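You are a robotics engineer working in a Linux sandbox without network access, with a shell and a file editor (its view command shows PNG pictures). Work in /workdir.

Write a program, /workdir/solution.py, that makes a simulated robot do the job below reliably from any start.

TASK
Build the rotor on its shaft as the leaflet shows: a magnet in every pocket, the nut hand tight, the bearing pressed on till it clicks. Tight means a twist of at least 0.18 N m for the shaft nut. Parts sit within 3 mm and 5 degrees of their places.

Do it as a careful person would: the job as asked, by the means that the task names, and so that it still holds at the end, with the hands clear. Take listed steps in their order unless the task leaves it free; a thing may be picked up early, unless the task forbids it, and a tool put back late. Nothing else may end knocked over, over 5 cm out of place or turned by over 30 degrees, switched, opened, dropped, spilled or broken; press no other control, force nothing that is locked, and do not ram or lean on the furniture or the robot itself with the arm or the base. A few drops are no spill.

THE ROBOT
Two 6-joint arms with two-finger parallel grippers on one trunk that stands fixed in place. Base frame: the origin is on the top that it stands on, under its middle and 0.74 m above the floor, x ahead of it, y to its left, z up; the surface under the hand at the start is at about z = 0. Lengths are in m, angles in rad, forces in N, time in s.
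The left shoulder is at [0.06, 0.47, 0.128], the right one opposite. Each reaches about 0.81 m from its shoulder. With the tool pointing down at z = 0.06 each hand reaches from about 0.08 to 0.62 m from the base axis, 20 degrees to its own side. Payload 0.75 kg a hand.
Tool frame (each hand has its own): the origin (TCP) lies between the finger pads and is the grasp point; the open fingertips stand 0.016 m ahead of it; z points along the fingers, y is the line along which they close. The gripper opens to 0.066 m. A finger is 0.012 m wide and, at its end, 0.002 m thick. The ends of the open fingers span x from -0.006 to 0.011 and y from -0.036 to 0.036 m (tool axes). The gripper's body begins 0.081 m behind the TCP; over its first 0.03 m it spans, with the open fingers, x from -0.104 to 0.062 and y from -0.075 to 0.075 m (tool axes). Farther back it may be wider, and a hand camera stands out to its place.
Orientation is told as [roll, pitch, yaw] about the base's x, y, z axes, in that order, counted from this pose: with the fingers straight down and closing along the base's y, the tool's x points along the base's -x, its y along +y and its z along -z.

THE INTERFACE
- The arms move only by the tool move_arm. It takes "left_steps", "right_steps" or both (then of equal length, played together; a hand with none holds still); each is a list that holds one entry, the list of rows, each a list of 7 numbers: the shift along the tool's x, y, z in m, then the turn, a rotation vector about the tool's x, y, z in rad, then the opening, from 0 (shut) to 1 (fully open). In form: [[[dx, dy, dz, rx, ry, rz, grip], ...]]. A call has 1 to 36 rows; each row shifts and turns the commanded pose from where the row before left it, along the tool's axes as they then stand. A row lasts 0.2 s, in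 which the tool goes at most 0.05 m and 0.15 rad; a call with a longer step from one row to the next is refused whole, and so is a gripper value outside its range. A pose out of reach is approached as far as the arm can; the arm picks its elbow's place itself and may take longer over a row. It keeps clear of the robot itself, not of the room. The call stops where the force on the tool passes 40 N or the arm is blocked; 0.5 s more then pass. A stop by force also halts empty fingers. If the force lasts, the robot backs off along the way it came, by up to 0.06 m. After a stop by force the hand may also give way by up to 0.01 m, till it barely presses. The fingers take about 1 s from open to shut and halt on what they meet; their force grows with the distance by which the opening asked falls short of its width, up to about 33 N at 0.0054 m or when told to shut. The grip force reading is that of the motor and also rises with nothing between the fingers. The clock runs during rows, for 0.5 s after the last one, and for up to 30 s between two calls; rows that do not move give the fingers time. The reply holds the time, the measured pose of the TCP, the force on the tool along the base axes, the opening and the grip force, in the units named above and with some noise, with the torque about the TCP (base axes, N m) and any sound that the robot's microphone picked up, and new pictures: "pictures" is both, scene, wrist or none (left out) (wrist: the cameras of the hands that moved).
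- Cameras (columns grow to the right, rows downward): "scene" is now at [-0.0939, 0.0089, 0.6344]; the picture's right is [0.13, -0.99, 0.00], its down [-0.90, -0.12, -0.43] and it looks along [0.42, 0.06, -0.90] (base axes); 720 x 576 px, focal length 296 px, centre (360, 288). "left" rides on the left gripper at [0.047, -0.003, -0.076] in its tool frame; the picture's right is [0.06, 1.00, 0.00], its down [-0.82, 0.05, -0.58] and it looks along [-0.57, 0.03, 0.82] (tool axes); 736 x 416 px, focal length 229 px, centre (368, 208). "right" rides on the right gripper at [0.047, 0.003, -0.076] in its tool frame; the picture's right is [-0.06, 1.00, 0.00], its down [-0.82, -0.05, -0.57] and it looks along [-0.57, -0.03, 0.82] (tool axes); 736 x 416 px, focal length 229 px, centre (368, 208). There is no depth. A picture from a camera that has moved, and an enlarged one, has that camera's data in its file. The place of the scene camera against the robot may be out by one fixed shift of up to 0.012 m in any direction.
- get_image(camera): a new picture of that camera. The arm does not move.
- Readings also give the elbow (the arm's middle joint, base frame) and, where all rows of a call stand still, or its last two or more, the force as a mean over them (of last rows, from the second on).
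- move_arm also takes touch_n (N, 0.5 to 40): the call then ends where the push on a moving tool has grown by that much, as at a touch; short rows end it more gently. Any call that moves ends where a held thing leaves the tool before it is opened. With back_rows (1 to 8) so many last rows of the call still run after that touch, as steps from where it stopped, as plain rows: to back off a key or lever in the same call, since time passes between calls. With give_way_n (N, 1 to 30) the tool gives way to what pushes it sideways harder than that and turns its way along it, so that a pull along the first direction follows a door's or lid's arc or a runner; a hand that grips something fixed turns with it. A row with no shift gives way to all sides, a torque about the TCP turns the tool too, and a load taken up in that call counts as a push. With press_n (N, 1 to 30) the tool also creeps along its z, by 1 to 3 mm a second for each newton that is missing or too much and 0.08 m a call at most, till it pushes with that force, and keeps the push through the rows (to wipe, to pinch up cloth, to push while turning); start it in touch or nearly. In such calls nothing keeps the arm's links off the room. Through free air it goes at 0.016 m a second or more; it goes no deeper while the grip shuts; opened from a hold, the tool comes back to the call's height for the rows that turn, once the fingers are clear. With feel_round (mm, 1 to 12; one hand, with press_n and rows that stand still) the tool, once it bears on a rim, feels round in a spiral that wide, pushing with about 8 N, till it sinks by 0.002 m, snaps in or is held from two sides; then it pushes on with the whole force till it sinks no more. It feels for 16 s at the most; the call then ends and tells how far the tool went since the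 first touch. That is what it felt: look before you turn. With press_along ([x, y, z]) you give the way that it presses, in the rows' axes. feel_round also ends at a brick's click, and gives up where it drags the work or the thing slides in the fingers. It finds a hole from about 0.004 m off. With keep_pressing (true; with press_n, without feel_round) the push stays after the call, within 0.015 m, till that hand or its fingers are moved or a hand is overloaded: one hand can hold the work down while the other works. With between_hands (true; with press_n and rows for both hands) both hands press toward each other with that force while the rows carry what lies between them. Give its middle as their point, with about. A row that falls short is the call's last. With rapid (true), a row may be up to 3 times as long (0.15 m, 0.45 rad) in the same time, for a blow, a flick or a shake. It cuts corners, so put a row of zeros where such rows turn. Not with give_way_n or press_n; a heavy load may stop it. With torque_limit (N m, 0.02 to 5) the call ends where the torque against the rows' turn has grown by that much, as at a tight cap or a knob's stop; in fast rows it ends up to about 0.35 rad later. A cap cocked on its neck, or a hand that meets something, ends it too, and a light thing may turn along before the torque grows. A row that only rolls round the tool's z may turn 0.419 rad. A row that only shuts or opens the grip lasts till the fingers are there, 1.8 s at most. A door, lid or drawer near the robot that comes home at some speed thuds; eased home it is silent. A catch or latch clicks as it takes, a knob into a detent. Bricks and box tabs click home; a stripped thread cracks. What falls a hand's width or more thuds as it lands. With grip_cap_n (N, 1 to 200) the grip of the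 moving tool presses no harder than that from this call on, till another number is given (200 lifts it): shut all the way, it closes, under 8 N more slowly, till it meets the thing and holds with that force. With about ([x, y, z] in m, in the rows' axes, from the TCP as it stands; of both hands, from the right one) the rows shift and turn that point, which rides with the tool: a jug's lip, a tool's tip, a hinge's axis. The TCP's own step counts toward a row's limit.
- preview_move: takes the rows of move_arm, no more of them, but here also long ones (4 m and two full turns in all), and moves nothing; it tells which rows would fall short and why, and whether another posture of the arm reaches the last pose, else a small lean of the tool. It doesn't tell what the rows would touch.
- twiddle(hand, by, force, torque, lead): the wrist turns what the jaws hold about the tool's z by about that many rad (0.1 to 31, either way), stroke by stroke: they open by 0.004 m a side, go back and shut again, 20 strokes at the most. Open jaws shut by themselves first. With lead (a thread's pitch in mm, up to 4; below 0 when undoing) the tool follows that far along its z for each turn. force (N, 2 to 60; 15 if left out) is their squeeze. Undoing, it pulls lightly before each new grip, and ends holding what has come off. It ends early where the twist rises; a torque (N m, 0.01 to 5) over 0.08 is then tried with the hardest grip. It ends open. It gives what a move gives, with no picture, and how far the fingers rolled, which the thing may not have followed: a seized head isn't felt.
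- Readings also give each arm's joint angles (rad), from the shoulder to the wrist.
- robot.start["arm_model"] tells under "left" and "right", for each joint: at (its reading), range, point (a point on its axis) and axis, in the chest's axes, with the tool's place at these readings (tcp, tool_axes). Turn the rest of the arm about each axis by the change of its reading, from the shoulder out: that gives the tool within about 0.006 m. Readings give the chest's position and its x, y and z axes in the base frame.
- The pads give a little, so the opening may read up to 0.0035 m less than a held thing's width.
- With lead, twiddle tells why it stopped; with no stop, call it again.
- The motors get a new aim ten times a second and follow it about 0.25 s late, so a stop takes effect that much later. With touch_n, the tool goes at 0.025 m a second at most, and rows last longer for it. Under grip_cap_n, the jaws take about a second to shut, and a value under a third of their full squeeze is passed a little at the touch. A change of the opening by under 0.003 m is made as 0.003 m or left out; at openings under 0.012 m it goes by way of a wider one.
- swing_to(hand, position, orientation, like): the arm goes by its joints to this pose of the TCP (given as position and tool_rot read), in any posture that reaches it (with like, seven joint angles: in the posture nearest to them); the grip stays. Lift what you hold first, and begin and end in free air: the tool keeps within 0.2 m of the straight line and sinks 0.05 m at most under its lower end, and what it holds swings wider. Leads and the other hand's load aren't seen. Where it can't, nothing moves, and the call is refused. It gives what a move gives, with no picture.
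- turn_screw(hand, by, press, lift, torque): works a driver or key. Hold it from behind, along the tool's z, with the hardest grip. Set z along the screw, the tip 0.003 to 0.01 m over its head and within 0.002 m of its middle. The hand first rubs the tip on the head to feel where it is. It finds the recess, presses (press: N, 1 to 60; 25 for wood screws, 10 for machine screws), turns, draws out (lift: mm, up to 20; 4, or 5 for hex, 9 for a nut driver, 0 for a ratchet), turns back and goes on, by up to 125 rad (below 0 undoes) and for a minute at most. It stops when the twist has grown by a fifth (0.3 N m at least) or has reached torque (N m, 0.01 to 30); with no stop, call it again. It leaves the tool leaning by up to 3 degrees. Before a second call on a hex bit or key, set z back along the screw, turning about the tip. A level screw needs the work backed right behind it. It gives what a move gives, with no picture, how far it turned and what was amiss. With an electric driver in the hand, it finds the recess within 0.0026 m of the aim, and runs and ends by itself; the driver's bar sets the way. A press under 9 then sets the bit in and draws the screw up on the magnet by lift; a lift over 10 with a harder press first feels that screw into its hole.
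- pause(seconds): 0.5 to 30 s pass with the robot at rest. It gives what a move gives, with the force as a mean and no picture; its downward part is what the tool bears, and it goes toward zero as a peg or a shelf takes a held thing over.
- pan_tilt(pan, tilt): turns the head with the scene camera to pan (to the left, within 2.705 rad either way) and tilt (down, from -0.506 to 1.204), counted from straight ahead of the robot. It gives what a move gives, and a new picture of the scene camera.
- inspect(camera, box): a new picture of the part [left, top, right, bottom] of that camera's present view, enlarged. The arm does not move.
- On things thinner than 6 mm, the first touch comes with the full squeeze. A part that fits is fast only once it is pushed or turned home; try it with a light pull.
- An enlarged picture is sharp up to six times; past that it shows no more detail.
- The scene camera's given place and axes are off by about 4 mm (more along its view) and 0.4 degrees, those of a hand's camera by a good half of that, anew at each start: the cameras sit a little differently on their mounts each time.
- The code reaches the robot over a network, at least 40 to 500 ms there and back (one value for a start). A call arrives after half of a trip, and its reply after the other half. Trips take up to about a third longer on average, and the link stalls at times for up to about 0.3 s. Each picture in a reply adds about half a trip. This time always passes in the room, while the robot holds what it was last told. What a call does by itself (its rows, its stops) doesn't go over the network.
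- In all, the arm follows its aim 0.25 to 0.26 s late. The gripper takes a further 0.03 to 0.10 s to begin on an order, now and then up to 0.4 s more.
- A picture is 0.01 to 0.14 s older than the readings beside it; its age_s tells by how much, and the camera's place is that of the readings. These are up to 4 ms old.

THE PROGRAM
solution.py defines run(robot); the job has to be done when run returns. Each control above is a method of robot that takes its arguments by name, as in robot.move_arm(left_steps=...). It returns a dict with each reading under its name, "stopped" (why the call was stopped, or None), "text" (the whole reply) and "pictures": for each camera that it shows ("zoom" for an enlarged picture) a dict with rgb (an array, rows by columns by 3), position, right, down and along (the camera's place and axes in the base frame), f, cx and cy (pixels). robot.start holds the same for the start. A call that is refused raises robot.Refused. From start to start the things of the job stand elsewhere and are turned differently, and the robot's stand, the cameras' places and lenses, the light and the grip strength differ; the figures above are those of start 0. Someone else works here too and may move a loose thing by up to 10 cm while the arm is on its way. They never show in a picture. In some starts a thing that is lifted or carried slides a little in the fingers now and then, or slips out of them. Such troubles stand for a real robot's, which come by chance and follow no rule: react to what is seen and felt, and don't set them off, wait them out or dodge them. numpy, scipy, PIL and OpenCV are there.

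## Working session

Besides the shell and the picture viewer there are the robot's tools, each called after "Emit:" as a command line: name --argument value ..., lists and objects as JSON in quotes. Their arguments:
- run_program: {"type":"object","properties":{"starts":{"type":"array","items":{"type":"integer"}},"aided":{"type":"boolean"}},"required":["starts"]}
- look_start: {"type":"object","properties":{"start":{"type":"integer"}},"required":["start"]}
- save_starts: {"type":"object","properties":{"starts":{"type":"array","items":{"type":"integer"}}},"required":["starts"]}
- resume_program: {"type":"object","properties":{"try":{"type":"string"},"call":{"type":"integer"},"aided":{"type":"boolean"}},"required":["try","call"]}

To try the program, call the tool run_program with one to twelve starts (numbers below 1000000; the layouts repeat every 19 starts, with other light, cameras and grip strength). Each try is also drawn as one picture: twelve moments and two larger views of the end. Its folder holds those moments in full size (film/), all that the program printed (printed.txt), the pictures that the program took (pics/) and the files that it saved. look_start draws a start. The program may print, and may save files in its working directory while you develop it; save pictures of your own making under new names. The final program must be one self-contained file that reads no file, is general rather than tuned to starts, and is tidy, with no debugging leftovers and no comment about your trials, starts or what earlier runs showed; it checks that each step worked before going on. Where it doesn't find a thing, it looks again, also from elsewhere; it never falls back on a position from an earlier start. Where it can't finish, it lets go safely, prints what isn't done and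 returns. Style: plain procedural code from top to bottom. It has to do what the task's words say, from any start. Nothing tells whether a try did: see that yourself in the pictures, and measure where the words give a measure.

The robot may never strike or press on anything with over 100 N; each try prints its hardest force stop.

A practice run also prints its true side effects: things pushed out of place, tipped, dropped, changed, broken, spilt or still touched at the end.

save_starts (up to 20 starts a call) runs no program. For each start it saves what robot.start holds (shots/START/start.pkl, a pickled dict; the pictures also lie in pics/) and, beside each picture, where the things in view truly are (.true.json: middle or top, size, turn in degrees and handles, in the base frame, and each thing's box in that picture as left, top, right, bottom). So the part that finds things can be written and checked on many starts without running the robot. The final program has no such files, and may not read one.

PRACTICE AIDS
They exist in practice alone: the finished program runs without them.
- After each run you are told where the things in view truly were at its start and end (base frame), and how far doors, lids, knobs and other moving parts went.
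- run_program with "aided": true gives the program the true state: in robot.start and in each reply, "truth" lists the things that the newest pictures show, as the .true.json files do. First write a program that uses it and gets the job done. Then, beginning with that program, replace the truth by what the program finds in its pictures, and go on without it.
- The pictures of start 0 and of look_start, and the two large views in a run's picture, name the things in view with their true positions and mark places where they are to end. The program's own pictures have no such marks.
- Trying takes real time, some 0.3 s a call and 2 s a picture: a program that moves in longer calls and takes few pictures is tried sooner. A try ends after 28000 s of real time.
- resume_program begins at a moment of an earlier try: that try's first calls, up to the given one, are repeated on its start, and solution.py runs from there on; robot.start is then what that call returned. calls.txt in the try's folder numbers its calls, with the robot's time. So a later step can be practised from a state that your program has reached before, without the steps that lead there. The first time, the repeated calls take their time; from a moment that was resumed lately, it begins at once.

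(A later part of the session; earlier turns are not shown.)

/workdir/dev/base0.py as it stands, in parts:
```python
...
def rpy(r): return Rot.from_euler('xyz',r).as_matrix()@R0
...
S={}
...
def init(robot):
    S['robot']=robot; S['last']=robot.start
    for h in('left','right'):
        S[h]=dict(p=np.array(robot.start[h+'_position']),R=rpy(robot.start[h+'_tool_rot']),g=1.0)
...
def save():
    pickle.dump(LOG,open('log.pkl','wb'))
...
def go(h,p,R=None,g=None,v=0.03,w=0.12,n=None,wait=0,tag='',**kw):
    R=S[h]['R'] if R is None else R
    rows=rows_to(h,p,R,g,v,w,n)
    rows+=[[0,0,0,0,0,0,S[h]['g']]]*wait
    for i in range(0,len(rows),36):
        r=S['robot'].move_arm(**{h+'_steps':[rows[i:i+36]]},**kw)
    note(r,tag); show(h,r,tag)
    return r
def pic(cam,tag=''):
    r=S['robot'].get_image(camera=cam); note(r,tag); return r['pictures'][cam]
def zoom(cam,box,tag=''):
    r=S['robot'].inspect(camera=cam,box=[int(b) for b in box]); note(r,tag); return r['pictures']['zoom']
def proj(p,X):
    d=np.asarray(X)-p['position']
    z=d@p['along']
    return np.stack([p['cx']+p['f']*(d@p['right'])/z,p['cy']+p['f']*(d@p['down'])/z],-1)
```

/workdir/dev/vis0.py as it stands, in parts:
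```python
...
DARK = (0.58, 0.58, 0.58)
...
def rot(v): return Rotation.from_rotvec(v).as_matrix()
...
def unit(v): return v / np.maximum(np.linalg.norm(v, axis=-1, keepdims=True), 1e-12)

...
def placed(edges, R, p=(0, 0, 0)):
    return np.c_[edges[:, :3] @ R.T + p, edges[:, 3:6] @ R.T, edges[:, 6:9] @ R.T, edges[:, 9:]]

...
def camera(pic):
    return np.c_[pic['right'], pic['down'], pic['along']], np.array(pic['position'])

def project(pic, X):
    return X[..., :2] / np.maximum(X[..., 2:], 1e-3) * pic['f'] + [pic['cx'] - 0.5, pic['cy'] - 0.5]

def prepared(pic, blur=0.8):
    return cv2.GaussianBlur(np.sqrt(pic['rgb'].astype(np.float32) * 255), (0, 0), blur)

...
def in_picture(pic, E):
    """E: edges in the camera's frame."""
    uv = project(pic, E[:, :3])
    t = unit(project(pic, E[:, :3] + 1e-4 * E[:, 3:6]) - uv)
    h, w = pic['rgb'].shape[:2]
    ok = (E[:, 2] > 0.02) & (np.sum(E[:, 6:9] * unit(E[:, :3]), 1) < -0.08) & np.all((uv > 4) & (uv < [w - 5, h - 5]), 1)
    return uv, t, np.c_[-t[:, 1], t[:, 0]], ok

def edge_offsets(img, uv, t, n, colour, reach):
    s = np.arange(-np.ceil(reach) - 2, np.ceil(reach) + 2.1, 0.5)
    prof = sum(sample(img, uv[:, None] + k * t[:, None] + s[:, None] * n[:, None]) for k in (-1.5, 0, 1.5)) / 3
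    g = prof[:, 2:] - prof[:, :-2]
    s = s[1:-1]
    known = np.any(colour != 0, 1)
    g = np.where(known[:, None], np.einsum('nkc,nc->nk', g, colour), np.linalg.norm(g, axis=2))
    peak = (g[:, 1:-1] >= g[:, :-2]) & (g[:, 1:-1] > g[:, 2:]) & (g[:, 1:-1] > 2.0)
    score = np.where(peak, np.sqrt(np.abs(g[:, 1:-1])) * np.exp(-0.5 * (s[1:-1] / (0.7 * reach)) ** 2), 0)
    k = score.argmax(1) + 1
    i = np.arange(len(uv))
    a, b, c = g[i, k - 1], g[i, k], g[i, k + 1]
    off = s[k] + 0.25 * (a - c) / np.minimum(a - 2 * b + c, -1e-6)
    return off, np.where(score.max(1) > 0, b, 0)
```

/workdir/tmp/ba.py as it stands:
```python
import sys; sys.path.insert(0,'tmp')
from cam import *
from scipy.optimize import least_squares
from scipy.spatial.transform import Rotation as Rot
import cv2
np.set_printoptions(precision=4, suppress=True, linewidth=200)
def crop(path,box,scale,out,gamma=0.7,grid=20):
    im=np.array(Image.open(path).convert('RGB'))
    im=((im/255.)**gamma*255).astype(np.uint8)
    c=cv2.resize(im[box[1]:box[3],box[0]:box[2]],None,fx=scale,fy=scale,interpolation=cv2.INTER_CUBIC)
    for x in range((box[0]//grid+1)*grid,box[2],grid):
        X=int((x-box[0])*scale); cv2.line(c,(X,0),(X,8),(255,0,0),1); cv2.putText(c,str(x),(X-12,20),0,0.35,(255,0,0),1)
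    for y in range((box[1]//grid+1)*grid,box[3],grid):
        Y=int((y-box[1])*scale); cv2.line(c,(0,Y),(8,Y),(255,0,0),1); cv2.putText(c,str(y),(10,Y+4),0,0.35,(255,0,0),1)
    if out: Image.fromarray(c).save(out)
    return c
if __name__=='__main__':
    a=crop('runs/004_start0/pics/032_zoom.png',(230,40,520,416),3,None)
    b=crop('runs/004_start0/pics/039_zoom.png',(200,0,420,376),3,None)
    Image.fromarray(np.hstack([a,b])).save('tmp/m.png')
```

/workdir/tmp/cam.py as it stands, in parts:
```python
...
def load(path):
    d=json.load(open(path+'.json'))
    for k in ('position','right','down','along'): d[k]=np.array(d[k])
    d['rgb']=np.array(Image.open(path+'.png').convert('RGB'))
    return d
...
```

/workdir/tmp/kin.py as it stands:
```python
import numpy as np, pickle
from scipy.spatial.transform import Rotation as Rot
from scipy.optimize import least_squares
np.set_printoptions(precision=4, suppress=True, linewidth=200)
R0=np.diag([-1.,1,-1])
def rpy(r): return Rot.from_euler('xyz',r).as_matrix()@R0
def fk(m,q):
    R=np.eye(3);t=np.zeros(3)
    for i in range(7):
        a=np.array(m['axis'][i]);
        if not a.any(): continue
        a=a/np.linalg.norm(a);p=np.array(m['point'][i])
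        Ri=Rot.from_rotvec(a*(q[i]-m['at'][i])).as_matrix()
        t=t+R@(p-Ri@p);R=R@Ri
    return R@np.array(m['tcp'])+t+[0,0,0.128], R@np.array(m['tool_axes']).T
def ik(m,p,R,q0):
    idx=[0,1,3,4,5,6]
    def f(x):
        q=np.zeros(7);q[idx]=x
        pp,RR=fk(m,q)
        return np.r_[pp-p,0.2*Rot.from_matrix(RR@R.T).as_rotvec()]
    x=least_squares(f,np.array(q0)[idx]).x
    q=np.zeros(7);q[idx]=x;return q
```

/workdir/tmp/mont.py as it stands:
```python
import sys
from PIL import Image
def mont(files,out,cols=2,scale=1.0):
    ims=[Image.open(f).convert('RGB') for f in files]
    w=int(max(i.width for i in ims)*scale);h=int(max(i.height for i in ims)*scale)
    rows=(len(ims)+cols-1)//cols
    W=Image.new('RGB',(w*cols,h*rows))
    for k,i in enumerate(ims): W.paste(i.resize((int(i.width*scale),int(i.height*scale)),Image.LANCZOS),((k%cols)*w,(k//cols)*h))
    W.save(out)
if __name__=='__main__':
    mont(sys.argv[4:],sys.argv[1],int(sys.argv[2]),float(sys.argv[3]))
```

View /workdir/tmp/m.png

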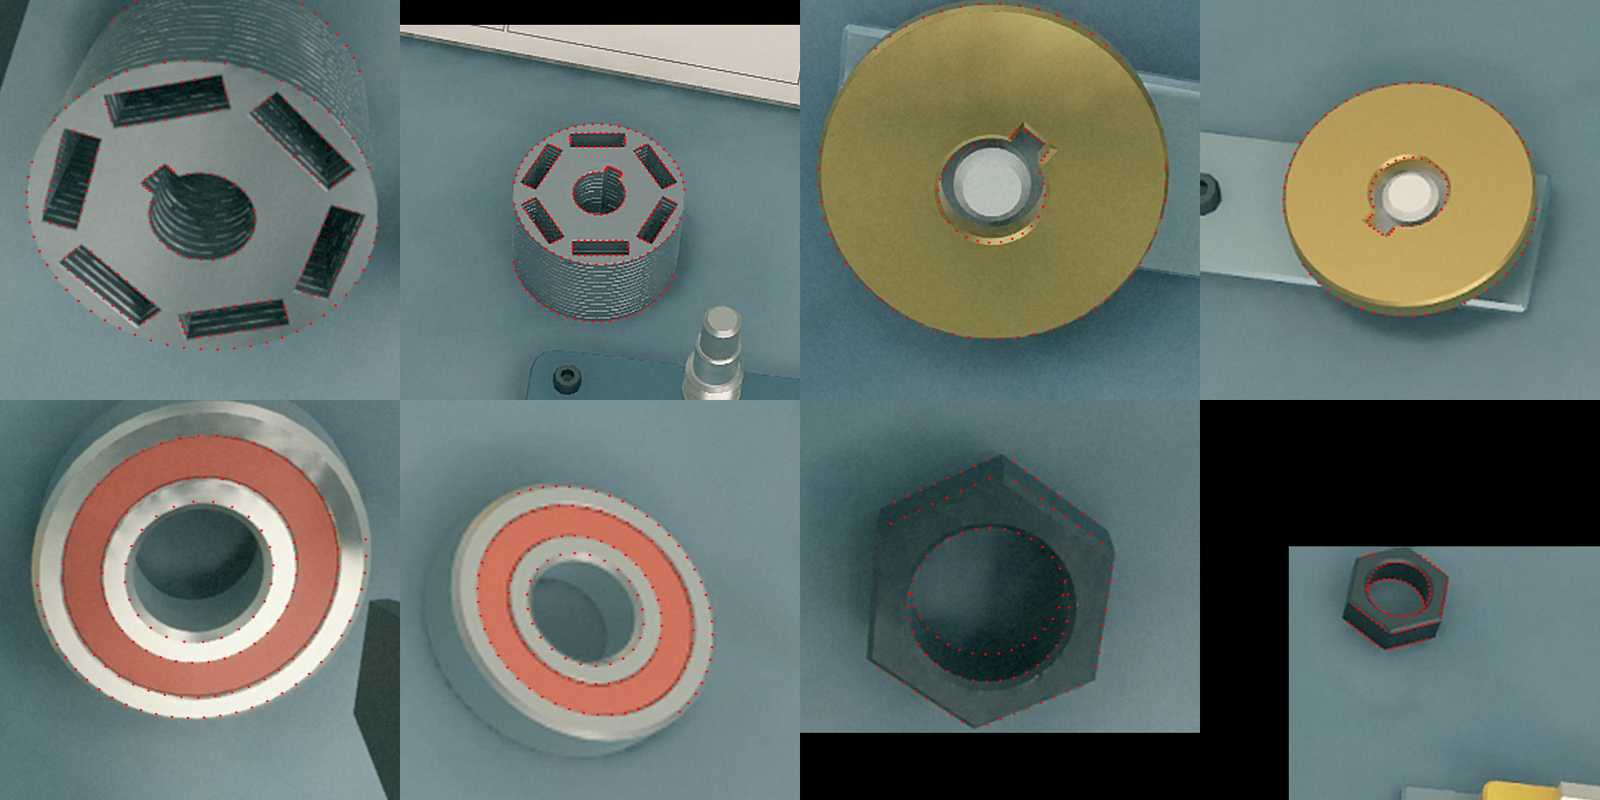

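```bash
cd /workdir; cat > tmp/ba4.py <<'EOF'
import sys; sys.path.insert(0,'tmp'); sys.path.insert(0,'dev')
from ba2 import *
import pickle
C=np.load('tmp/C.npy')
p=load('runs/002_start0/pics/007_zoom'); R,c=camera(p); R=rot(C[4,3:])@R; c=c+C[4,:3]
def on(uv,z):
    d=R@np.array([(uv[0]-p['cx'])/p['f'],(uv[1]-p['cy'])/p['f'],1]); return ((c+d*(z/1000-c[2])/d[2]-[.25,-.19,0])*1000).round(1)
for z in (12,14,16):
    print(z,[on(uv,z)[:2] for uv in [(144,172),(583,225),(135,400),(597,457),(181,221),(240,228),(176,374),(237,381)]])
print([on(uv,3)[:2] for uv in [(83,176),(622,240),(72,408),(639,479)]], on((104,285),7),on((612,348),7), on((133,411),3))
p=load('runs/002_start0/pics/008_zoom')
print([on(uv,3)[:2]-[-35,380] for uv in [(129,331),(623,391),(641,295)]])
# fingertips over all starts
import glob
for h in ('left','right'):
  T=[]
  for s in range(19):
    d=pickle.load(open(f'shots/{s}/start.pkl','rb')); q=d['pictures'][h]
    im=q['rgb'][140:210,265:470]; T.append(((im/255.)**0.6*255).astype(np.uint8))
    if s<2:
        from kin import rpy
        Rt=rpy(d[h+'_tool_rot']); Rc,pc=camera(q); print(h,Rt.T@(pc-d[h+'_position']),(Rt.T@Rc).T.round(3).tolist())
  T.append(T[0]*0)
  Image.fromarray(np.vstack([np.hstack(T[i:i+5]) for i in range(0,20,5)])).save(f'tmp/f{h}.png')
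EOF
python3 tmp/ba4.py; python3 tmp/mont.py tmp/m.png 1 1.2 tmp/fleft.png tmp/fright.png
```

```text
12 [array([42.6, 71.2]), array([ 42.3, -73.4]), array([-41.8,  71.5]), array([-41.4, -73.1]), array([25.5, 58.5]), array([25.5, 39.1]), array([-30.8,  58.8]), array([-30.6,  39.4])]
14 [array([41.3, 71.6]), array([ 41.1, -72.5]), array([-42.7,  71.9]), array([-42.4, -72.2]), array([24.3, 59. ]), array([24.4, 39.6]), array([-31.8,  59.3]), array([-31.6,  39.9])]
16 [array([40.1, 72.1]), array([ 39.9, -71.7]), array([-43.7,  72.4]), array([-43.3, -71.3]), array([23.2, 59.4]), array([23.2, 40.1]), array([-32.8,  59.7]), array([-32.6,  40.5])]
[array([43.6, 89.8]), array([ 43.8, -90. ]), array([-43.1,  89.7]), array([-43. , -89.9])] [ 0.8 81.9  7. ] [  0.5 -82.4   7. ] [-41.5  70.1   3. ]
[array([-16.1,  74.5]), array([-15.3, -74.5]), array([ 16.8, -74.3])]
left [ 0.0465 -0.0016 -0.0742] [[0.062, 0.998, 0.0], [-0.816, 0.051, -0.576], [-0.575, 0.035, 0.817]]
left [ 0.0457 -0.0026 -0.0743] [[0.06, 0.998, -0.0], [-0.817, 0.049, -0.575], [-0.574, 0.034, 0.818]]
right [ 0.0471  0.0015 -0.0761] [[-0.058, 0.998, -0.0], [-0.816, -0.048, -0.576], [-0.575, -0.033, 0.818]]
right [ 0.0485  0.0021 -0.0762] [[-0.06, 0.998, 0.0], [-0.817, -0.048, -0.575], [-0.574, -0.035, 0.818]]
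```

View /workdir/tmp/m.png

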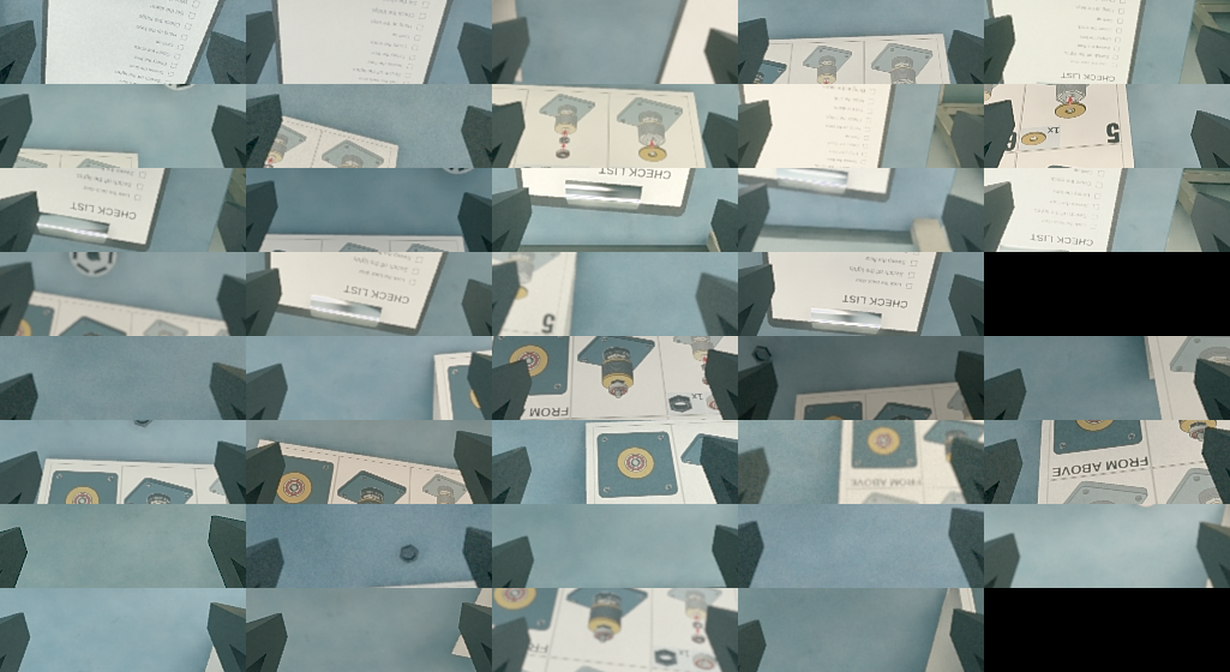

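```bash
cd /workdir; cat > tmp/ba5.py <<'EOF'
import sys; sys.path.insert(0,'tmp'); sys.path.insert(0,'dev')
from ba2 import *
from kin import rpy
import pickle
d=pickle.load(open('shots/0/start.pkl','rb'))
def toolcam(d,h):
    Rt=rpy(d[h+'_tool_rot']); Rc,pc=camera(d['pictures'][h]); return Rt.T@Rc,Rt.T@(pc-d[h+'_position'])
for h,pts in (('right',[(-1,293,171),(-1,296.5,189),(-1,260,290),(-1,237,382),(1,447,162),(1,441.5,183),(1,480,290),(1,522,378)]),('left',[(-1,293,157),(-1,294,175),(1,441,167),(1,437,186)])):
    R,c=toolcam(d,h)
    for s,u,v in pts:
        r=R@np.array([(u-368)/229.4,(v-208)/229.4,1]); print(h,s,((c+r*(s*0.033-c[1])/r[1])*1000).round(1))
def seg(a,b,n):
    a,b=np.array(a,float)/1000,np.array(b,float)/1000
    s=np.linspace(0,1,n+2)[1:-1,None]; 
    return np.c_[a+s*(b-a),np.tile(unit(b-a),(n,1)),np.tile([0,0,-1.],(n,1)),np.zeros((n,3))]
P=[];cams=[]
for s in range(19):
    d=pickle.load(open(f'shots/{s}/start.pkl','rb'))
    for h in('left','right'):
        P.append(d['pictures'][h]);cams.append(toolcam(d,h))
def model(q):
    E=[]
    for s,n in((1,'p'),(-1,'m')):
        y=s*33
        E+=[seg((q['x1'+n],y,q['z']),(q['x0'+n],y,q['z']),8),seg((q['x0'+n],y,q['z']),(q['x0'+n]-q['k'+n],y,q['z']-40),16),seg((q['x1'+n],y+s*q['t'+n],q['z']),(q['x1'+n]+10,y+s*(q['t'+n]+q['m'+n]),q['z']-25),16)]
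    return np.vstack(E)
par=dict(z=16,x1p=6,x1m=6,x0p=-5,x0m=-5,kp=12,km=12,tp=1,tm=1,mp=8,mm=8)
imgs=[prepared(p) for p in P]
def rows(q,i,sh):
    R,c=cams[i]; return placed(model(q),R.T,-R.T@(c+sh/1000))
keys=list(par); x=np.r_[list(par.values()),np.zeros(3*len(P))]
for reach in (14,10,8,6,4,3,2):
    obs=[]
    for i,p in enumerate(P):
        E=rows(dict(zip(keys,x)),i,x[len(keys):].reshape(-1,3)[i]); uv,t,n,ok=in_picture(p,E)
        n=n*np.where(np.arange(len(E))<40,-1,1)[:,None]
        off,g=edge_offsets(imgs[i],uv,t,n,np.tile(DARK,(len(E),1)),reach) if 0 else edge_offsets(imgs[i],uv,t,n,E[:,9:],reach)
        obs.append((g>6,uv+off[:,None]*n,n))
    def f(x):
        q=dict(zip(keys,x));S=x[len(keys):].reshape(-1,3);M=model(q)[:,:3]
        return np.concatenate([np.sum((project(P[i],(M-cams[i][1]-S[i]/1000)@cams[i][0])-tg)*n,1)*ok for i,(ok,tg,n) in enumerate(obs)]+[S.ravel()*0.3])
    s=least_squares(f,x,loss='cauchy',f_scale=reach/4,max_nfev=6);x=s.x
print(dict(zip(keys,x.round(2).tolist())),np.median(np.abs(s.fun)));S=x[len(keys):].reshape(-1,3);print(S[0::2].mean(0),S[1::2].mean(0),S.std(0),S[:2])
T=[]
for i in (0,1,3,21):
    im=cv2.resize(((P[i]['rgb']/255.)**0.6*255).astype(np.uint8),None,fx=2,fy=2)
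    for u in project(P[i],rows(dict(zip(keys,x)),i,S[i])[:,:3]): cv2.circle(im,tuple(int(v) for v in np.round((u*2+0.5)*16)),20,(255,0,0),-1,cv2.LINE_AA,4)
    T.append(im[280:620,380:1100])
Image.fromarray(np.vstack([np.hstack(T[:2]),np.hstack(T[2:])])).save('tmp/m.png')
EOF
python3 tmp/ba5.py
```

```text
right -1 [  5.5 -33.   13.2]
right -1 [ -2.4 -33.   11.6]
right -1 [ -8.5 -33.  -35.5]
right -1 [-15.5 -33.  -55.5]
right 1 [ 4.7 33.  15.8]
right 1 [-7.3 33.  19. ]
right 1 [-17.4  33.  -32. ]
right 1 [-16.7  33.  -55.6]
left -1 [  3.6 -33.   23.9]
left -1 [ -4.4 -33.   21.9]
left 1 [ 5.3 33.  18.6]
left 1 [-3.6 33.  17.3]
{'z': 16.29, 'x1p': 8.31, 'x1m': 8.48, 'x0p': -1.03, 'x0m': -1.03, 'kp': 6.73, 'km': 6.74, 'tp': 0.1, 'tm': 0.06, 'mp': -9.94, 'mm': -9.64} 0.18953187462875087
[ 0.0684  0.1013 -0.4667] [0.2737 0.0711 0.1656] [2.0077 1.5016 2.3457] [[ 3.975  -0.8965 -3.8187]
 [ 4.3269  1.6571  0.0166]]
```

View /workdir/tmp/m.png

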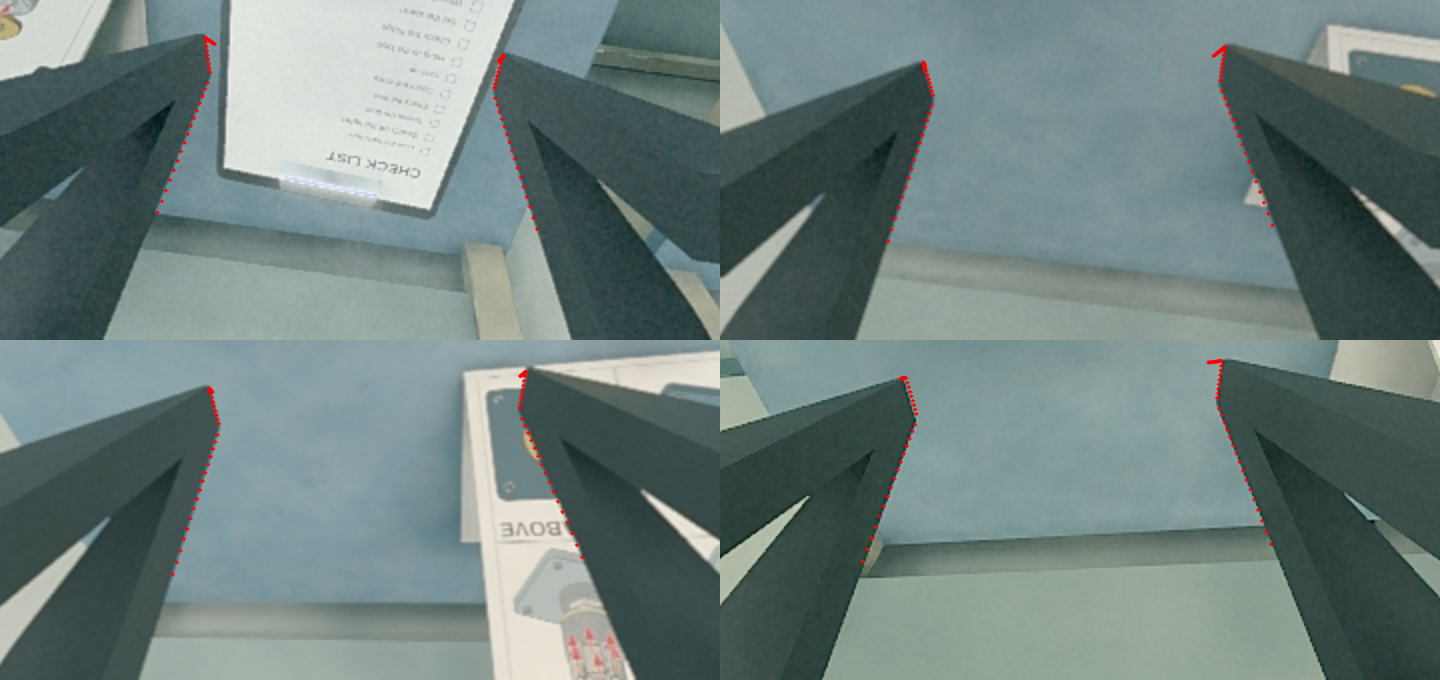

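```bash
cd /workdir; sed -i 's/par=dict(z=16,x1p=6,x1m=6,x0p=-5,x0m=-5,kp=12,km=12,tp=1,tm=1,mp=8,mm=8)/par=dict(z=16.2,x1p=8.3,x1m=8.3,x0p=-1,x0m=-1,kp=6.7,km=6.7,tp=1.5,tm=1.5,mp=14,mm=14)/; s/y+s\*(q\[.t.+n\]+q\[.m.+n\]),q\[.z.\]-25)/y+s*(q["t"+n]+q["m"+n]),q["z"]-30)/; s/(q\[.x1.+n\]+10,/(q["x1"+n]+q["e"+n],/; s/par=dict(z=16.2,/par=dict(ep=12,em=12,z=16.2,/' tmp/ba5.py; python3 tmp/ba5.py | tail -3; python3 -c "
from PIL import Image
Image.open('/workdir/tmp/m.png').resize((960,453),Image.LANCZOS).save('/workdir/tmp/m.png')"
```

```text
{'ep': 6.42, 'em': 5.51, 'z': 16.31, 'x1p': 8.8, 'x1m': 8.89, 'x0p': -1.04, 'x0m': -1.07, 'kp': 6.8, 'km': 6.74, 'tp': 1.42, 'tm': 1.06, 'mp': 11.73, 'mm': 15.16} 0.17189523185166095
[ 0.2083 -0.026  -0.8596] [0.2396 0.067  0.2141] [1.9973 1.335  2.2532] [[ 3.7852 -0.7908 -4.0517]
 [ 4.2972  1.6353  0.2028]]
```

View /workdir/tmp/m.png

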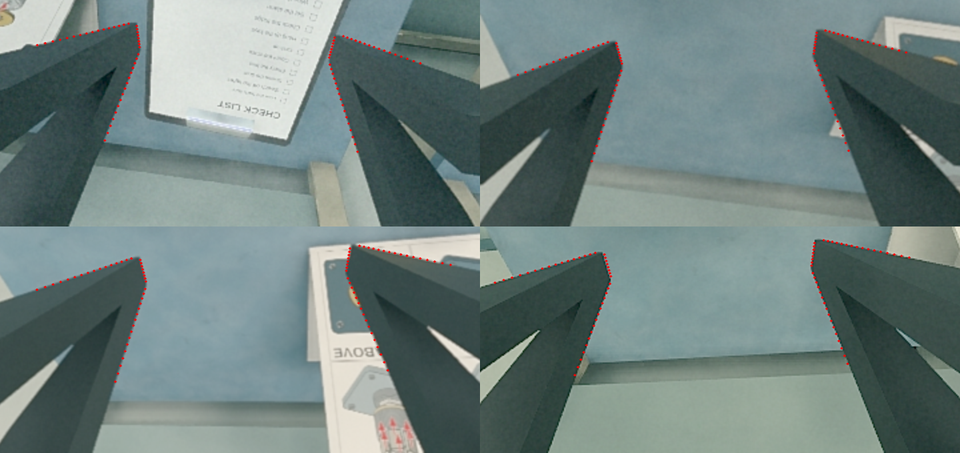

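```bash
cd /workdir; cat > dev/p1_geom.py <<'EOF'
"""Builds the rotor: disc, stack, six magnets, disc, nut, bearing."""
from types import SimpleNamespace

import cv2
import numpy as np
from scipy.spatial.transform import Rotation

# ---------------------------------------------------------------- geometry
# A pose is a 4 x 4 matrix. A part's frame has its origin in the middle of its underside.

MM = 0.001
DEG = np.pi / 180
UP = np.array([0.0, 0.0, 1.0])
FINGERS_DOWN = np.diag([-1.0, 1.0, -1.0])


def rot(vector):
    return Rotation.from_rotvec(vector).as_matrix()


def rotvec(matrix):
    return Rotation.from_matrix(matrix[:3, :3]).as_rotvec()


def rz(angle):
    c, s = np.cos(angle), np.sin(angle)
    return np.array([[c, -s, 0], [s, c, 0], [0, 0, 1.0]])


def pose(position=(0, 0, 0), axes=np.eye(3)):
    T = np.eye(4)
    T[:3, :3], T[:3, 3] = axes, position
    return T


def inv(T):
    return pose(-T[:3, :3].T @ T[:3, 3], T[:3, :3].T)


def apply(T, points):
    return np.asarray(points) @ T[:3, :3].T + T[:3, 3]


def shifted(T, shift):
    return pose(T[:3, 3] + shift, T[:3, :3])


def nudged(T, change):
    """The pose shifted by change[:3] and turned about its own origin by change[3:]."""
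    return pose(T[:3, 3] + change[:3], rot(change[3:]) @ T[:3, :3])


def difference(A, B):
    """The change that nudges B onto A."""
    return np.r_[A[:3, 3] - B[:3, 3], rotvec(A[:3, :3] @ B[:3, :3].T)]


def heading(T):
    return np.arctan2(T[1, 0] - T[0, 1], T[0, 0] + T[1, 1])


def lean(T):
    return np.arccos(np.clip(T[2, 2], -1, 1))


def wrap(angle, period=2 * np.pi):
    return (angle + period / 2) % period - period / 2


def norm(vectors):
    return np.linalg.norm(vectors, axis=-1)


def unit(vectors):
    return vectors / np.maximum(norm(vectors), 1e-12)[..., None]


def grid(half, step, heights=(0.0,)):
    """Shifts that fill a level square."""
    line = np.arange(-round(half / step), round(half / step) + 1) * step
    return np.stack(np.meshgrid(line, line, heights), -1).reshape(-1, 3)


EOF
cat > dev/p2_models.py <<'EOF'
# ---------------------------------------------------------------- outlines of the parts (sizes in mm)
# An outline has a row for each sample of an edge: its point, its tangent, the side from which it
# is seen, and the colour that grows outward across it (zero where any contrast will do).

ANY = np.zeros(3)
DARK = np.array([0.58, 0.58, 0.58])
YELLOW = np.array([-0.6, -0.2, 0.8])
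RED = np.array([-0.8, 0.6, 0.2])


def level_edge(points, tangents, z, seen, colour):
    count = len(points)
    tangents = np.c_[tangents, np.zeros(count)]
    outward = np.cross(tangents, UP)
    side = {"top": np.tile(UP, (count, 1)), "near": outward, "far": -outward}[seen]
    return np.c_[points * MM, np.full(count, z * MM), tangents, side, np.tile(colour, (count, 1))]


def ring(radius, z, count, seen="top", colour=ANY, at=(0, 0), arc=(0, 360)):
    a = (arc[0] + (np.arange(count) + 0.5) / count * (arc[1] - arc[0])) * DEG
    return level_edge(radius * np.c_[np.cos(a), np.sin(a)] + at, np.c_[-np.sin(a), np.cos(a)], z, seen, colour)


def chain(corners, z, step, seen="top", colour=ANY):
    """Straight level edges from corner to corner, counterclockwise."""
    edges = []
    for a, b in zip(np.array(corners[:-1], float), np.array(corners[1:], float)):
        along = np.linspace(0, 1, max(2, round(norm(b - a) / step)) + 2)[1:-1, None]
        edges.append(level_edge(a + along * (b - a), np.tile(unit(b - a), (len(along), 1)), z, seen, colour))
    return np.vstack(edges)


def rectangle(hx, hy, z, step, seen="top", colour=ANY, at=(0, 0)):
    return chain(np.array([(hx, -hy), (hx, hy), (-hx, hy), (-hx, -hy), (hx, -hy)]) + at, z, step, seen, colour)


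def hexagon(radius, z, step, seen="top", colour=ANY):
    a = np.arange(7) * 60 * DEG
    return chain(radius * np.c_[np.cos(a), np.sin(a)], z, step, seen, colour)


def segment(a, b, count, side, colour=ANY):
    a, b = np.array(a) * MM, np.array(b) * MM
    along = np.linspace(0, 1, count + 2)[1:-1, None]
    return np.c_[a + along * (b - a), np.tile(np.r_[unit(b - a), side, colour], (count, 1))]


def placed(T, edges):
    R = T[:3, :3]
    return np.c_[apply(T, edges[:, :3]), edges[:, 3:6] @ R.T, edges[:, 6:9] @ R.T, edges[:, 9:]]


def repeated(edges, count):
    return np.vstack([placed(pose(axes=rz(2 * np.pi * k / count)), edges) for k in range(count)])


def cylinder(radius, z0, z1):
    """Corner points of a solid, for hiding what lies behind it."""
    return np.vstack([ring(radius, z, 24)[:, :3] for z in (z0, z1)])


def cuboid(xs, ys, zs):
    return np.stack(np.meshgrid(xs, ys, zs), -1).reshape(-1, 3) * MM


# The key and all keyways point along their part's x.
STAND_BASE = np.vstack([
    rectangle(54.4, 54.4, 11.7, 9, "far"), rectangle(55, 55, 0, 9, "near"),
    repeated(np.vstack([ring(4.35, 15.2, 14, "far", DARK, (43, 43)), ring(4.35, 12, 14, "near", DARK, (43, 43))]), 4),
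    ring(23.9, 12, 36, "near", DARK), ring(23.9, 23.6, 36, "far", DARK)])
STAND_HEXAGON = placed(pose(axes=rz(30 * DEG)), hexagon(18.05, 33, 4))
STAND_KEY = np.vstack([segment((9.8, 2.43, 47), (9.8, 2.43, 82), 10, (1, 0, 0), DARK),
                       segment((9.8, -2.43, 82), (9.8, -2.43, 47), 10, (1, 0, 0), DARK)])
STAND_TIP = np.vstack([ring(5.02, 120.5, 24), ring(3.9, 122.1, 16, "near"), ring(6.04, 109.3, 20, "near")])
STAND = np.vstack([STAND_BASE, STAND_HEXAGON, ring(13, 43.2, 24), STAND_TIP])
STAND_SOLIDS = [(23.5, 12, 24), (17, 26, 33), (13, 34, 43), (9, 44, 98), (6.5, 99, 109), (5.5, 110, 122)]

TRAY = np.vstack([rectangle(42, 72, 13, 9, "far", YELLOW), rectangle(42, 72, 3, 9, "near", YELLOW)])
TRAY_SLOTS = [pose((x * MM, y * MM, 4 * MM)) for y in (50, 0, -50) for x in (-28, 28)]

DISC_RIM = np.vstack([ring(27, 5.4, 60, "far", YELLOW), ring(27, 0.6, 60, "near", YELLOW)])
DISC_KEYWAY = chain([(8.3, -2.95), (11.3, -2.95), (11.3, 2.95), (8.3, 2.95)], 5.6, 0.7)

STACK_POCKETS = placed(pose(axes=rz(30 * DEG)), repeated(rectangle(2.73, 8.76, 32, 2.2, "top", DARK, (20.74, 0)), 6))
STACK_KEYWAY = chain([(8, -2.62), (10.75, -2.62), (10.75, 2.62), (8, 2.62)], 32, 0.9, "top", DARK)
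STACK = np.vstack([ring(27, 32, 48), ring(27, 0, 36, "near"), STACK_POCKETS, ring(8.18, 32, 20, "top", DARK, arc=(25, 335))])

NUT = np.vstack([hexagon(13.86, 8.8, 1.6, "far", DARK), hexagon(13.86, 0, 1.6, "near", DARK), ring(8.25, 9, 30)])

BEARING = np.vstack([ring(16, 9.2, 36, "far"), ring(13.3, 10, 48, "top", RED), ring(9.43, 10, 36, "top", -RED)])


def finger_edges(gap):
    """The fingertips' outline as the hand's camera sees it, in the tool's frame."""
    edges = []
    for side in (1, -1):
        y = side * gap / 2 / MM
        corners = [(14.9, y + side * 14.6, -13.7), (8.85, y + side * 1.25, 16.3), (8.85, y, 16.3), (-1.05, y, 16.3), (-7.8, y, -23.7)]
        for k in (0, 2, 3):
            a, b = corners[k:k + 2][::-side]
            edges.append(segment(a, b, 14, (0, 0, -1), DARK))
    return np.vstack(edges)


def finger_solids(gap):
    """Corner points of each finger, in the tool's frame."""
    sections = [((-1.3, 9.1), 2, 16.5), ((-8.2, 15.5), 15.5, -14), ((-20, 30), 27, -50), ((-24, 28), 27, -68)]
    return [np.vstack([cuboid(xs, side * (gap / 2 / MM + np.array([0, thick])), [z]) for xs, thick, z in sections])
            for side in (1, -1)]


EOF
cat > dev/p3_vision.py <<'EOF'
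# ---------------------------------------------------------------- finding outlines in pictures


def camera_pose(picture):
    axes = np.c_[picture["right"], picture["down"], picture["along"]]
    return pose(picture["position"], Rotation.from_matrix(axes).as_matrix())


def make_view(picture, camera):
    """A picture with its camera's pose. Square roots of the colours even out dark and light."""
    image = cv2.GaussianBlur(np.sqrt(picture["rgb"].astype(np.float32) * 255), (0, 0), 0.8)
    return SimpleNamespace(image=image, camera=camera, f=picture["f"], hidden=np.zeros(image.shape[:2], np.uint8),
                           centre=np.array([picture["cx"], picture["cy"]]) - 0.5)


def to_pixels(view, points):
    """Pixels of points that are given in the camera's frame."""
    return points[..., :2] / np.maximum(points[..., 2:], 0.004) * view.f + view.centre


def project(view, points):
    return to_pixels(view, apply(inv(view.camera), points))


def sample(image, pixels):
    pixels = pixels.astype(np.float32)
    return cv2.remap(image, pixels[..., 0], pixels[..., 1], cv2.INTER_LINEAR, borderMode=cv2.BORDER_REPLICATE)


def hide(view, points, margin=2):
    """Marks what a convex solid covers in the view."""
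    hull = cv2.convexHull(np.round(project(view, points)).astype(np.int32))
    cv2.fillConvexPoly(view.hidden, hull, 1)
    cv2.polylines(view.hidden, [hull], True, 1, 2 * margin + 1)


def unshaded(view, T, edges, solids):
    """The samples that the part's own upright cylinders (radius, foot, top) leave in sight."""
    P = edges[:, :3] / MM
    ray = apply(inv(T), view.camera[:3, 3]) / MM - P
    keep = np.ones(len(P), bool)
    for radius, foot, top in solids:
        nearest = -np.sum(P[:, :2] * ray[:, :2], 1) / np.sum(ray[:, :2] ** 2, 1)
        along = np.clip(nearest, (foot - P[:, 2]) / ray[:, 2], (top - P[:, 2]) / ray[:, 2])
        keep &= (P[:, 2] > foot + 0.3) | (norm(P[:, :2] + along[:, None] * ray[:, :2]) > radius)
    return edges[keep]


def facing_samples(view, T, edges):
    """Of the samples that face the camera: point in the camera's frame, pixel, outward normal, colour."""
    E = placed(inv(view.camera) @ T, edges)
    E = E[(np.sum(E[:, 6:9] * unit(E[:, :3]), 1) < -0.04) & (E[:, 2] > 0.02)]
    pixels = to_pixels(view, E[:, :3])
    tangent = unit(to_pixels(view, E[:, :3] + 1e-4 * E[:, 3:6]) - pixels)
    return E[:, :3], pixels, np.c_[-tangent[:, 1], tangent[:, 0]], E[:, 9:]


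def in_sight(view, pixels):
    size = np.array(view.hidden.shape[::-1])
    u, v = np.clip(np.round(pixels), 0, size - 1).astype(int).T
    return np.all((pixels > 3) & (pixels < size - 4), 1) & (view.hidden[v, u] == 0)


def nearest_edges(view, pixels, normals, colours, reach, spread):
    """How far along each normal the likeliest edge lies (px), and its contrast (0 for none)."""
    steps = np.arange(-np.ceil(reach) - 1, np.ceil(reach) + 1.1, 0.5)
    across = pixels[:, None] + steps[:, None] * normals[:, None]
    tangents = np.c_[normals[:, 1], -normals[:, 0]][:, None]
    profile = np.mean([sample(view.image, across + k * spread * tangents) for k in (-1, -0.5, 0, 0.5, 1)], 0)
    slope = profile[:, 2:] - profile[:, :-2]
    slope = np.where(colours.any(1)[:, None], np.einsum("nkc,nc->nk", slope, colours), norm(slope))
    before, here, after, steps = slope[:, :-2], slope[:, 1:-1], slope[:, 2:], steps[2:-2]
    peak = (here >= before) & (here > after) & (here > 2)
    merit = peak * np.sqrt(np.abs(here)) * np.exp(-(steps / reach) ** 2)
    best = np.arange(len(pixels)), merit.argmax(1)
    bend = np.minimum(before[best] - 2 * here[best] + after[best], -1e-6)
    offset = steps[best[1]] + np.clip(0.25 * (before[best] - after[best]) / bend, -0.5, 0.5)
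    return offset, here[best] * peak[best]


def measure(view, T, edges, reach):
    """For the samples in sight: offset to the picture's edge (m), its contrast, how the offset
    changes with a nudge of the pose, and the size of a pixel there."""
    points, pixels, normals, colours = facing_samples(view, T, edges)
    seen = in_sight(view, pixels)
    if seen.sum() < 3:
        return np.zeros(0), np.zeros(0), np.zeros((0, 6)), MM
    points, pixels, normals, colours = points[seen], pixels[seen], normals[seen], colours[seen]
    pixel = np.median(points[:, 2]) / view.f
    offset, contrast = nearest_edges(view, pixels, normals, colours, max(reach / pixel, 1.8), np.clip(0.5 * MM / pixel, 1, 4))
    way = np.c_[normals, -np.sum(normals * points[:, :2], 1) / points[:, 2]] * (view.f * pixel / points[:, 2:])
    way = way @ view.camera[:3, :3].T
    return offset * pixel, contrast, np.c_[way, np.cross(apply(view.camera, points) - T[:3, 3], way)], pixel


def support(view, T, edges):
    """The share of the samples in sight that lie on an edge of the picture, and their number."""
    offset, contrast, _, pixel = measure(view, T, edges, 0.7 * MM)
    good = (contrast > 2.8) & (np.abs(offset) < max(0.35 * MM, pixel))
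    return (good.mean() if len(good) else 0.0), len(good)


def fit(view, T, edges, doubt, reaches=(2.5, 1.6, 1.0, 0.6, 0.5), expected=None):
    """Refines a part's pose. doubt: how far it may be from the expected pose, for the
    shift along (mm) and the turn about (degrees) the base's axes. reaches: in mm."""
    expected = T if expected is None else expected
    firmness = np.diag(1 / (np.array(doubt) * np.repeat([MM, DEG], 3)) ** 2)
    for reach in reaches:
        offset, contrast, J, pixel = measure(view, T, edges, reach * MM)
        scatter = max(0.25 * reach * MM, 0.6 * pixel)
        away, change = difference(T, expected), np.zeros(6)
        for _ in range(6):
            weight = np.minimum(contrast / 8, 1) / (scatter ** 2 + (offset - J @ change) ** 2) / 3
            change = np.linalg.solve(J.T @ (weight[:, None] * J) + firmness, J.T @ (weight * offset) - firmness @ away)
        T = nudged(T, change)
    return T


def edge_maps(view, scale, colours):
    """For each colour and each of 16 directions, how clearly such an edge runs through each pixel."""
    image = cv2.resize(view.image, None, fx=scale, fy=scale, interpolation=cv2.INTER_AREA)
    gx, gy = (cv2.Sobel(image, cv2.CV_32F, *order) / 8 for order in ((1, 0), (0, 1)))
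    hidden = cv2.resize(view.hidden, image.shape[1::-1], interpolation=cv2.INTER_NEAREST) > 0
    maps = np.zeros((len(colours), 16) + image.shape[:2], np.float32)
    for k in range(16):
        c, s = float(np.cos(k * np.pi / 8)), float(np.sin(k * np.pi / 8))
        across, along = c * gx + s * gy, c * gy - s * gx
        for i, colour in enumerate(colours.astype(np.float32)):
            slope = across @ colour - np.abs(along @ colour) if colour.any() else norm(across) - norm(along)
            clarity = np.where(hidden, 0, np.maximum(slope, 0) / (np.abs(slope) + 4)).astype(np.float32)
            maps[i, k] = cv2.blur(cv2.dilate(clarity, np.ones((3, 3))), (3, 3))
    maps[:, :, hidden] = 0.2
    maps[..., [0, -1], :] = maps[..., [0, -1]] = 0.1
    return maps


def search(view, poses, edges, shifts, pixel):
    """Tries each pose with each shift, at a coarseness of pixel (m).
    Gives the merits, poses by shifts."""
    camera = inv(view.camera)
    scale = min(1.0, max(apply(camera, poses[0][:3, 3])[2], 0.08) / view.f / pixel)
    colours = np.unique(edges[:, 9:], axis=0)
    maps = edge_maps(view, scale, colours)
    height, width = maps.shape[2:]
    shifts = (shifts @ camera[:3, :3].T).astype(np.float32)
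    merits = np.zeros((len(poses), len(shifts)), np.float32)
    for merit, T in zip(merits, poses):
        points, _, normals, wanted = facing_samples(view, T, edges)
        kinds = norm(wanted[:, None] - colours).argmin(1)
        ways = np.round(np.arctan2(normals[:, 1], normals[:, 0]) * 8 / np.pi).astype(int) % 16
        for point, kind, way in zip(points.astype(np.float32), kinds, ways):
            u, v = ((to_pixels(view, point + shifts) + 0.5) * scale).T
            merit += maps[kind, way, np.clip(v, 0, height - 1).astype(int), np.clip(u, 0, width - 1).astype(int)]
        merit /= max(len(points), 1)
    return merits


def best_places(view, poses, edges, shifts, pixel, count=1, apart=0.02):
    """The best results of a search that lie apart from each other, as (merit, pose)."""
    merits = search(view, poses, edges, shifts, pixel)
    which, merit = merits.argmax(0), merits.max(0)
    found = []
    while len(found) < count and merit.max() > 0:
        k = merit.argmax()
        found.append((merit[k], shifted(poses[which[k]], shifts[k])))
        merit = np.where(norm(shifts - shifts[k]) < apart, 0, merit)
    return found


def turned(T, angles):
    """The pose turned about its own z by each of the angles (degrees)."""
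    return [T @ pose(axes=rz(a * DEG)) for a in angles]


EOF
cat > dev/dbg.py <<'EOF'
def draw(view, items, name=None, scale=1):
    from PIL import Image
    im = np.clip(view.image, 0, 255).astype(np.uint8)
    im[view.hidden > 0] = (im[view.hidden > 0] * 0.7 + np.array([0, 0, 50])).astype(np.uint8)
    im = cv2.resize(im, None, fx=scale, fy=scale, interpolation=cv2.INTER_CUBIC)
    for k, (T, edges) in enumerate(items):
        _, px, n, _ = facing_samples(view, T, edges)
        for u, nn in zip(px[in_sight(view, px)], n):
            cv2.circle(im, tuple(int(v) for v in np.round(((u + 0.5) * scale - 0.5) * 16)), 16, [(255, 0, 0), (0, 255, 0), (255, 0, 255), (0, 0, 255)][k % 4], -1, cv2.LINE_AA, 4)
    if name: Image.fromarray(im).save(name)
    return im
EOF
cat > dev/e5.py <<'EOF'
def run(robot):
    init(robot)
    rng=np.random.default_rng(0)
    tr={t['name']:t for t in robot.start['truth']}
    mags=np.array([t['centre'] for t in robot.start['truth'] if t['name'].startswith('magnet')])
    sh=np.r_[mags.mean(0)[:2]+[0,0.19],0]
    go('left',[0.3,0.45,0.25],rpy([0,0,0]));go('right',[0.3,-0.45,0.25],rpy([0,0,0]))
    for h,sg in (('right',-1),('left',1)):
        def shot(tag):
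            p=pic(h,tag)
            c=proj(p,sh+[0,0,0.05]); half=130; hh=half*416/736
            c=np.clip(c,[half,hh],[736-half,416-hh])
            zoom(h,[c[0]-half,c[1]-hh,c[0]+half,c[1]+hh],tag+'z')
        for off,z,yaw in [((0,0),0.19,0),((0,0),0.19,0.8),((0,0),0.19,1.6),((0,0),0.19,2.4),((0,0),0.19,3.1),((0,0.05),0.19,1.6),((0.03,0.12),0.17,1.6),((-0.05,0.14),0.12,1.3),((0.1,0.14),0.1,2.0),((0.0,0.24),0.1,1.57),((0,0.1),0.19,0.5),((0,0),0.19,-0.8),((0,0),0.19,-1.5),((0,0),0.16,0)]:
            go(h,sh+[off[0],sg*off[1],z],rpy([0,0,-sg*yaw]),wait=3,tag='far'); shot('far')
        for d in [(3,0,0,0),(3,0,0,0),(-3,0,0,0),(-3,0,0,0),(0,3,0,0),(0,3,0,0),(0,-3,0,0),(0,-3,0,0),(0,0,4,0),(0,0,-4,0),(0,0,0,2),(0,0,0,2),(0,0,0,-2),(0,0,0,-2)]:
            go(h,S[h]['p']+np.array(d[:3])/1000,Rot.from_rotvec([0,0,np.radians(d[3])]).as_matrix()@S[h]['R'],wait=3,tag='near'); shot('near')
        go(h,sh+[0,0,0.2]); go(h,[0.3,sg*0.45,0.25],rpy([0,0,0]))
    save()
EOF
cat dev/base0.py dev/e5.py > solution.py
```

```text
(no output)
```

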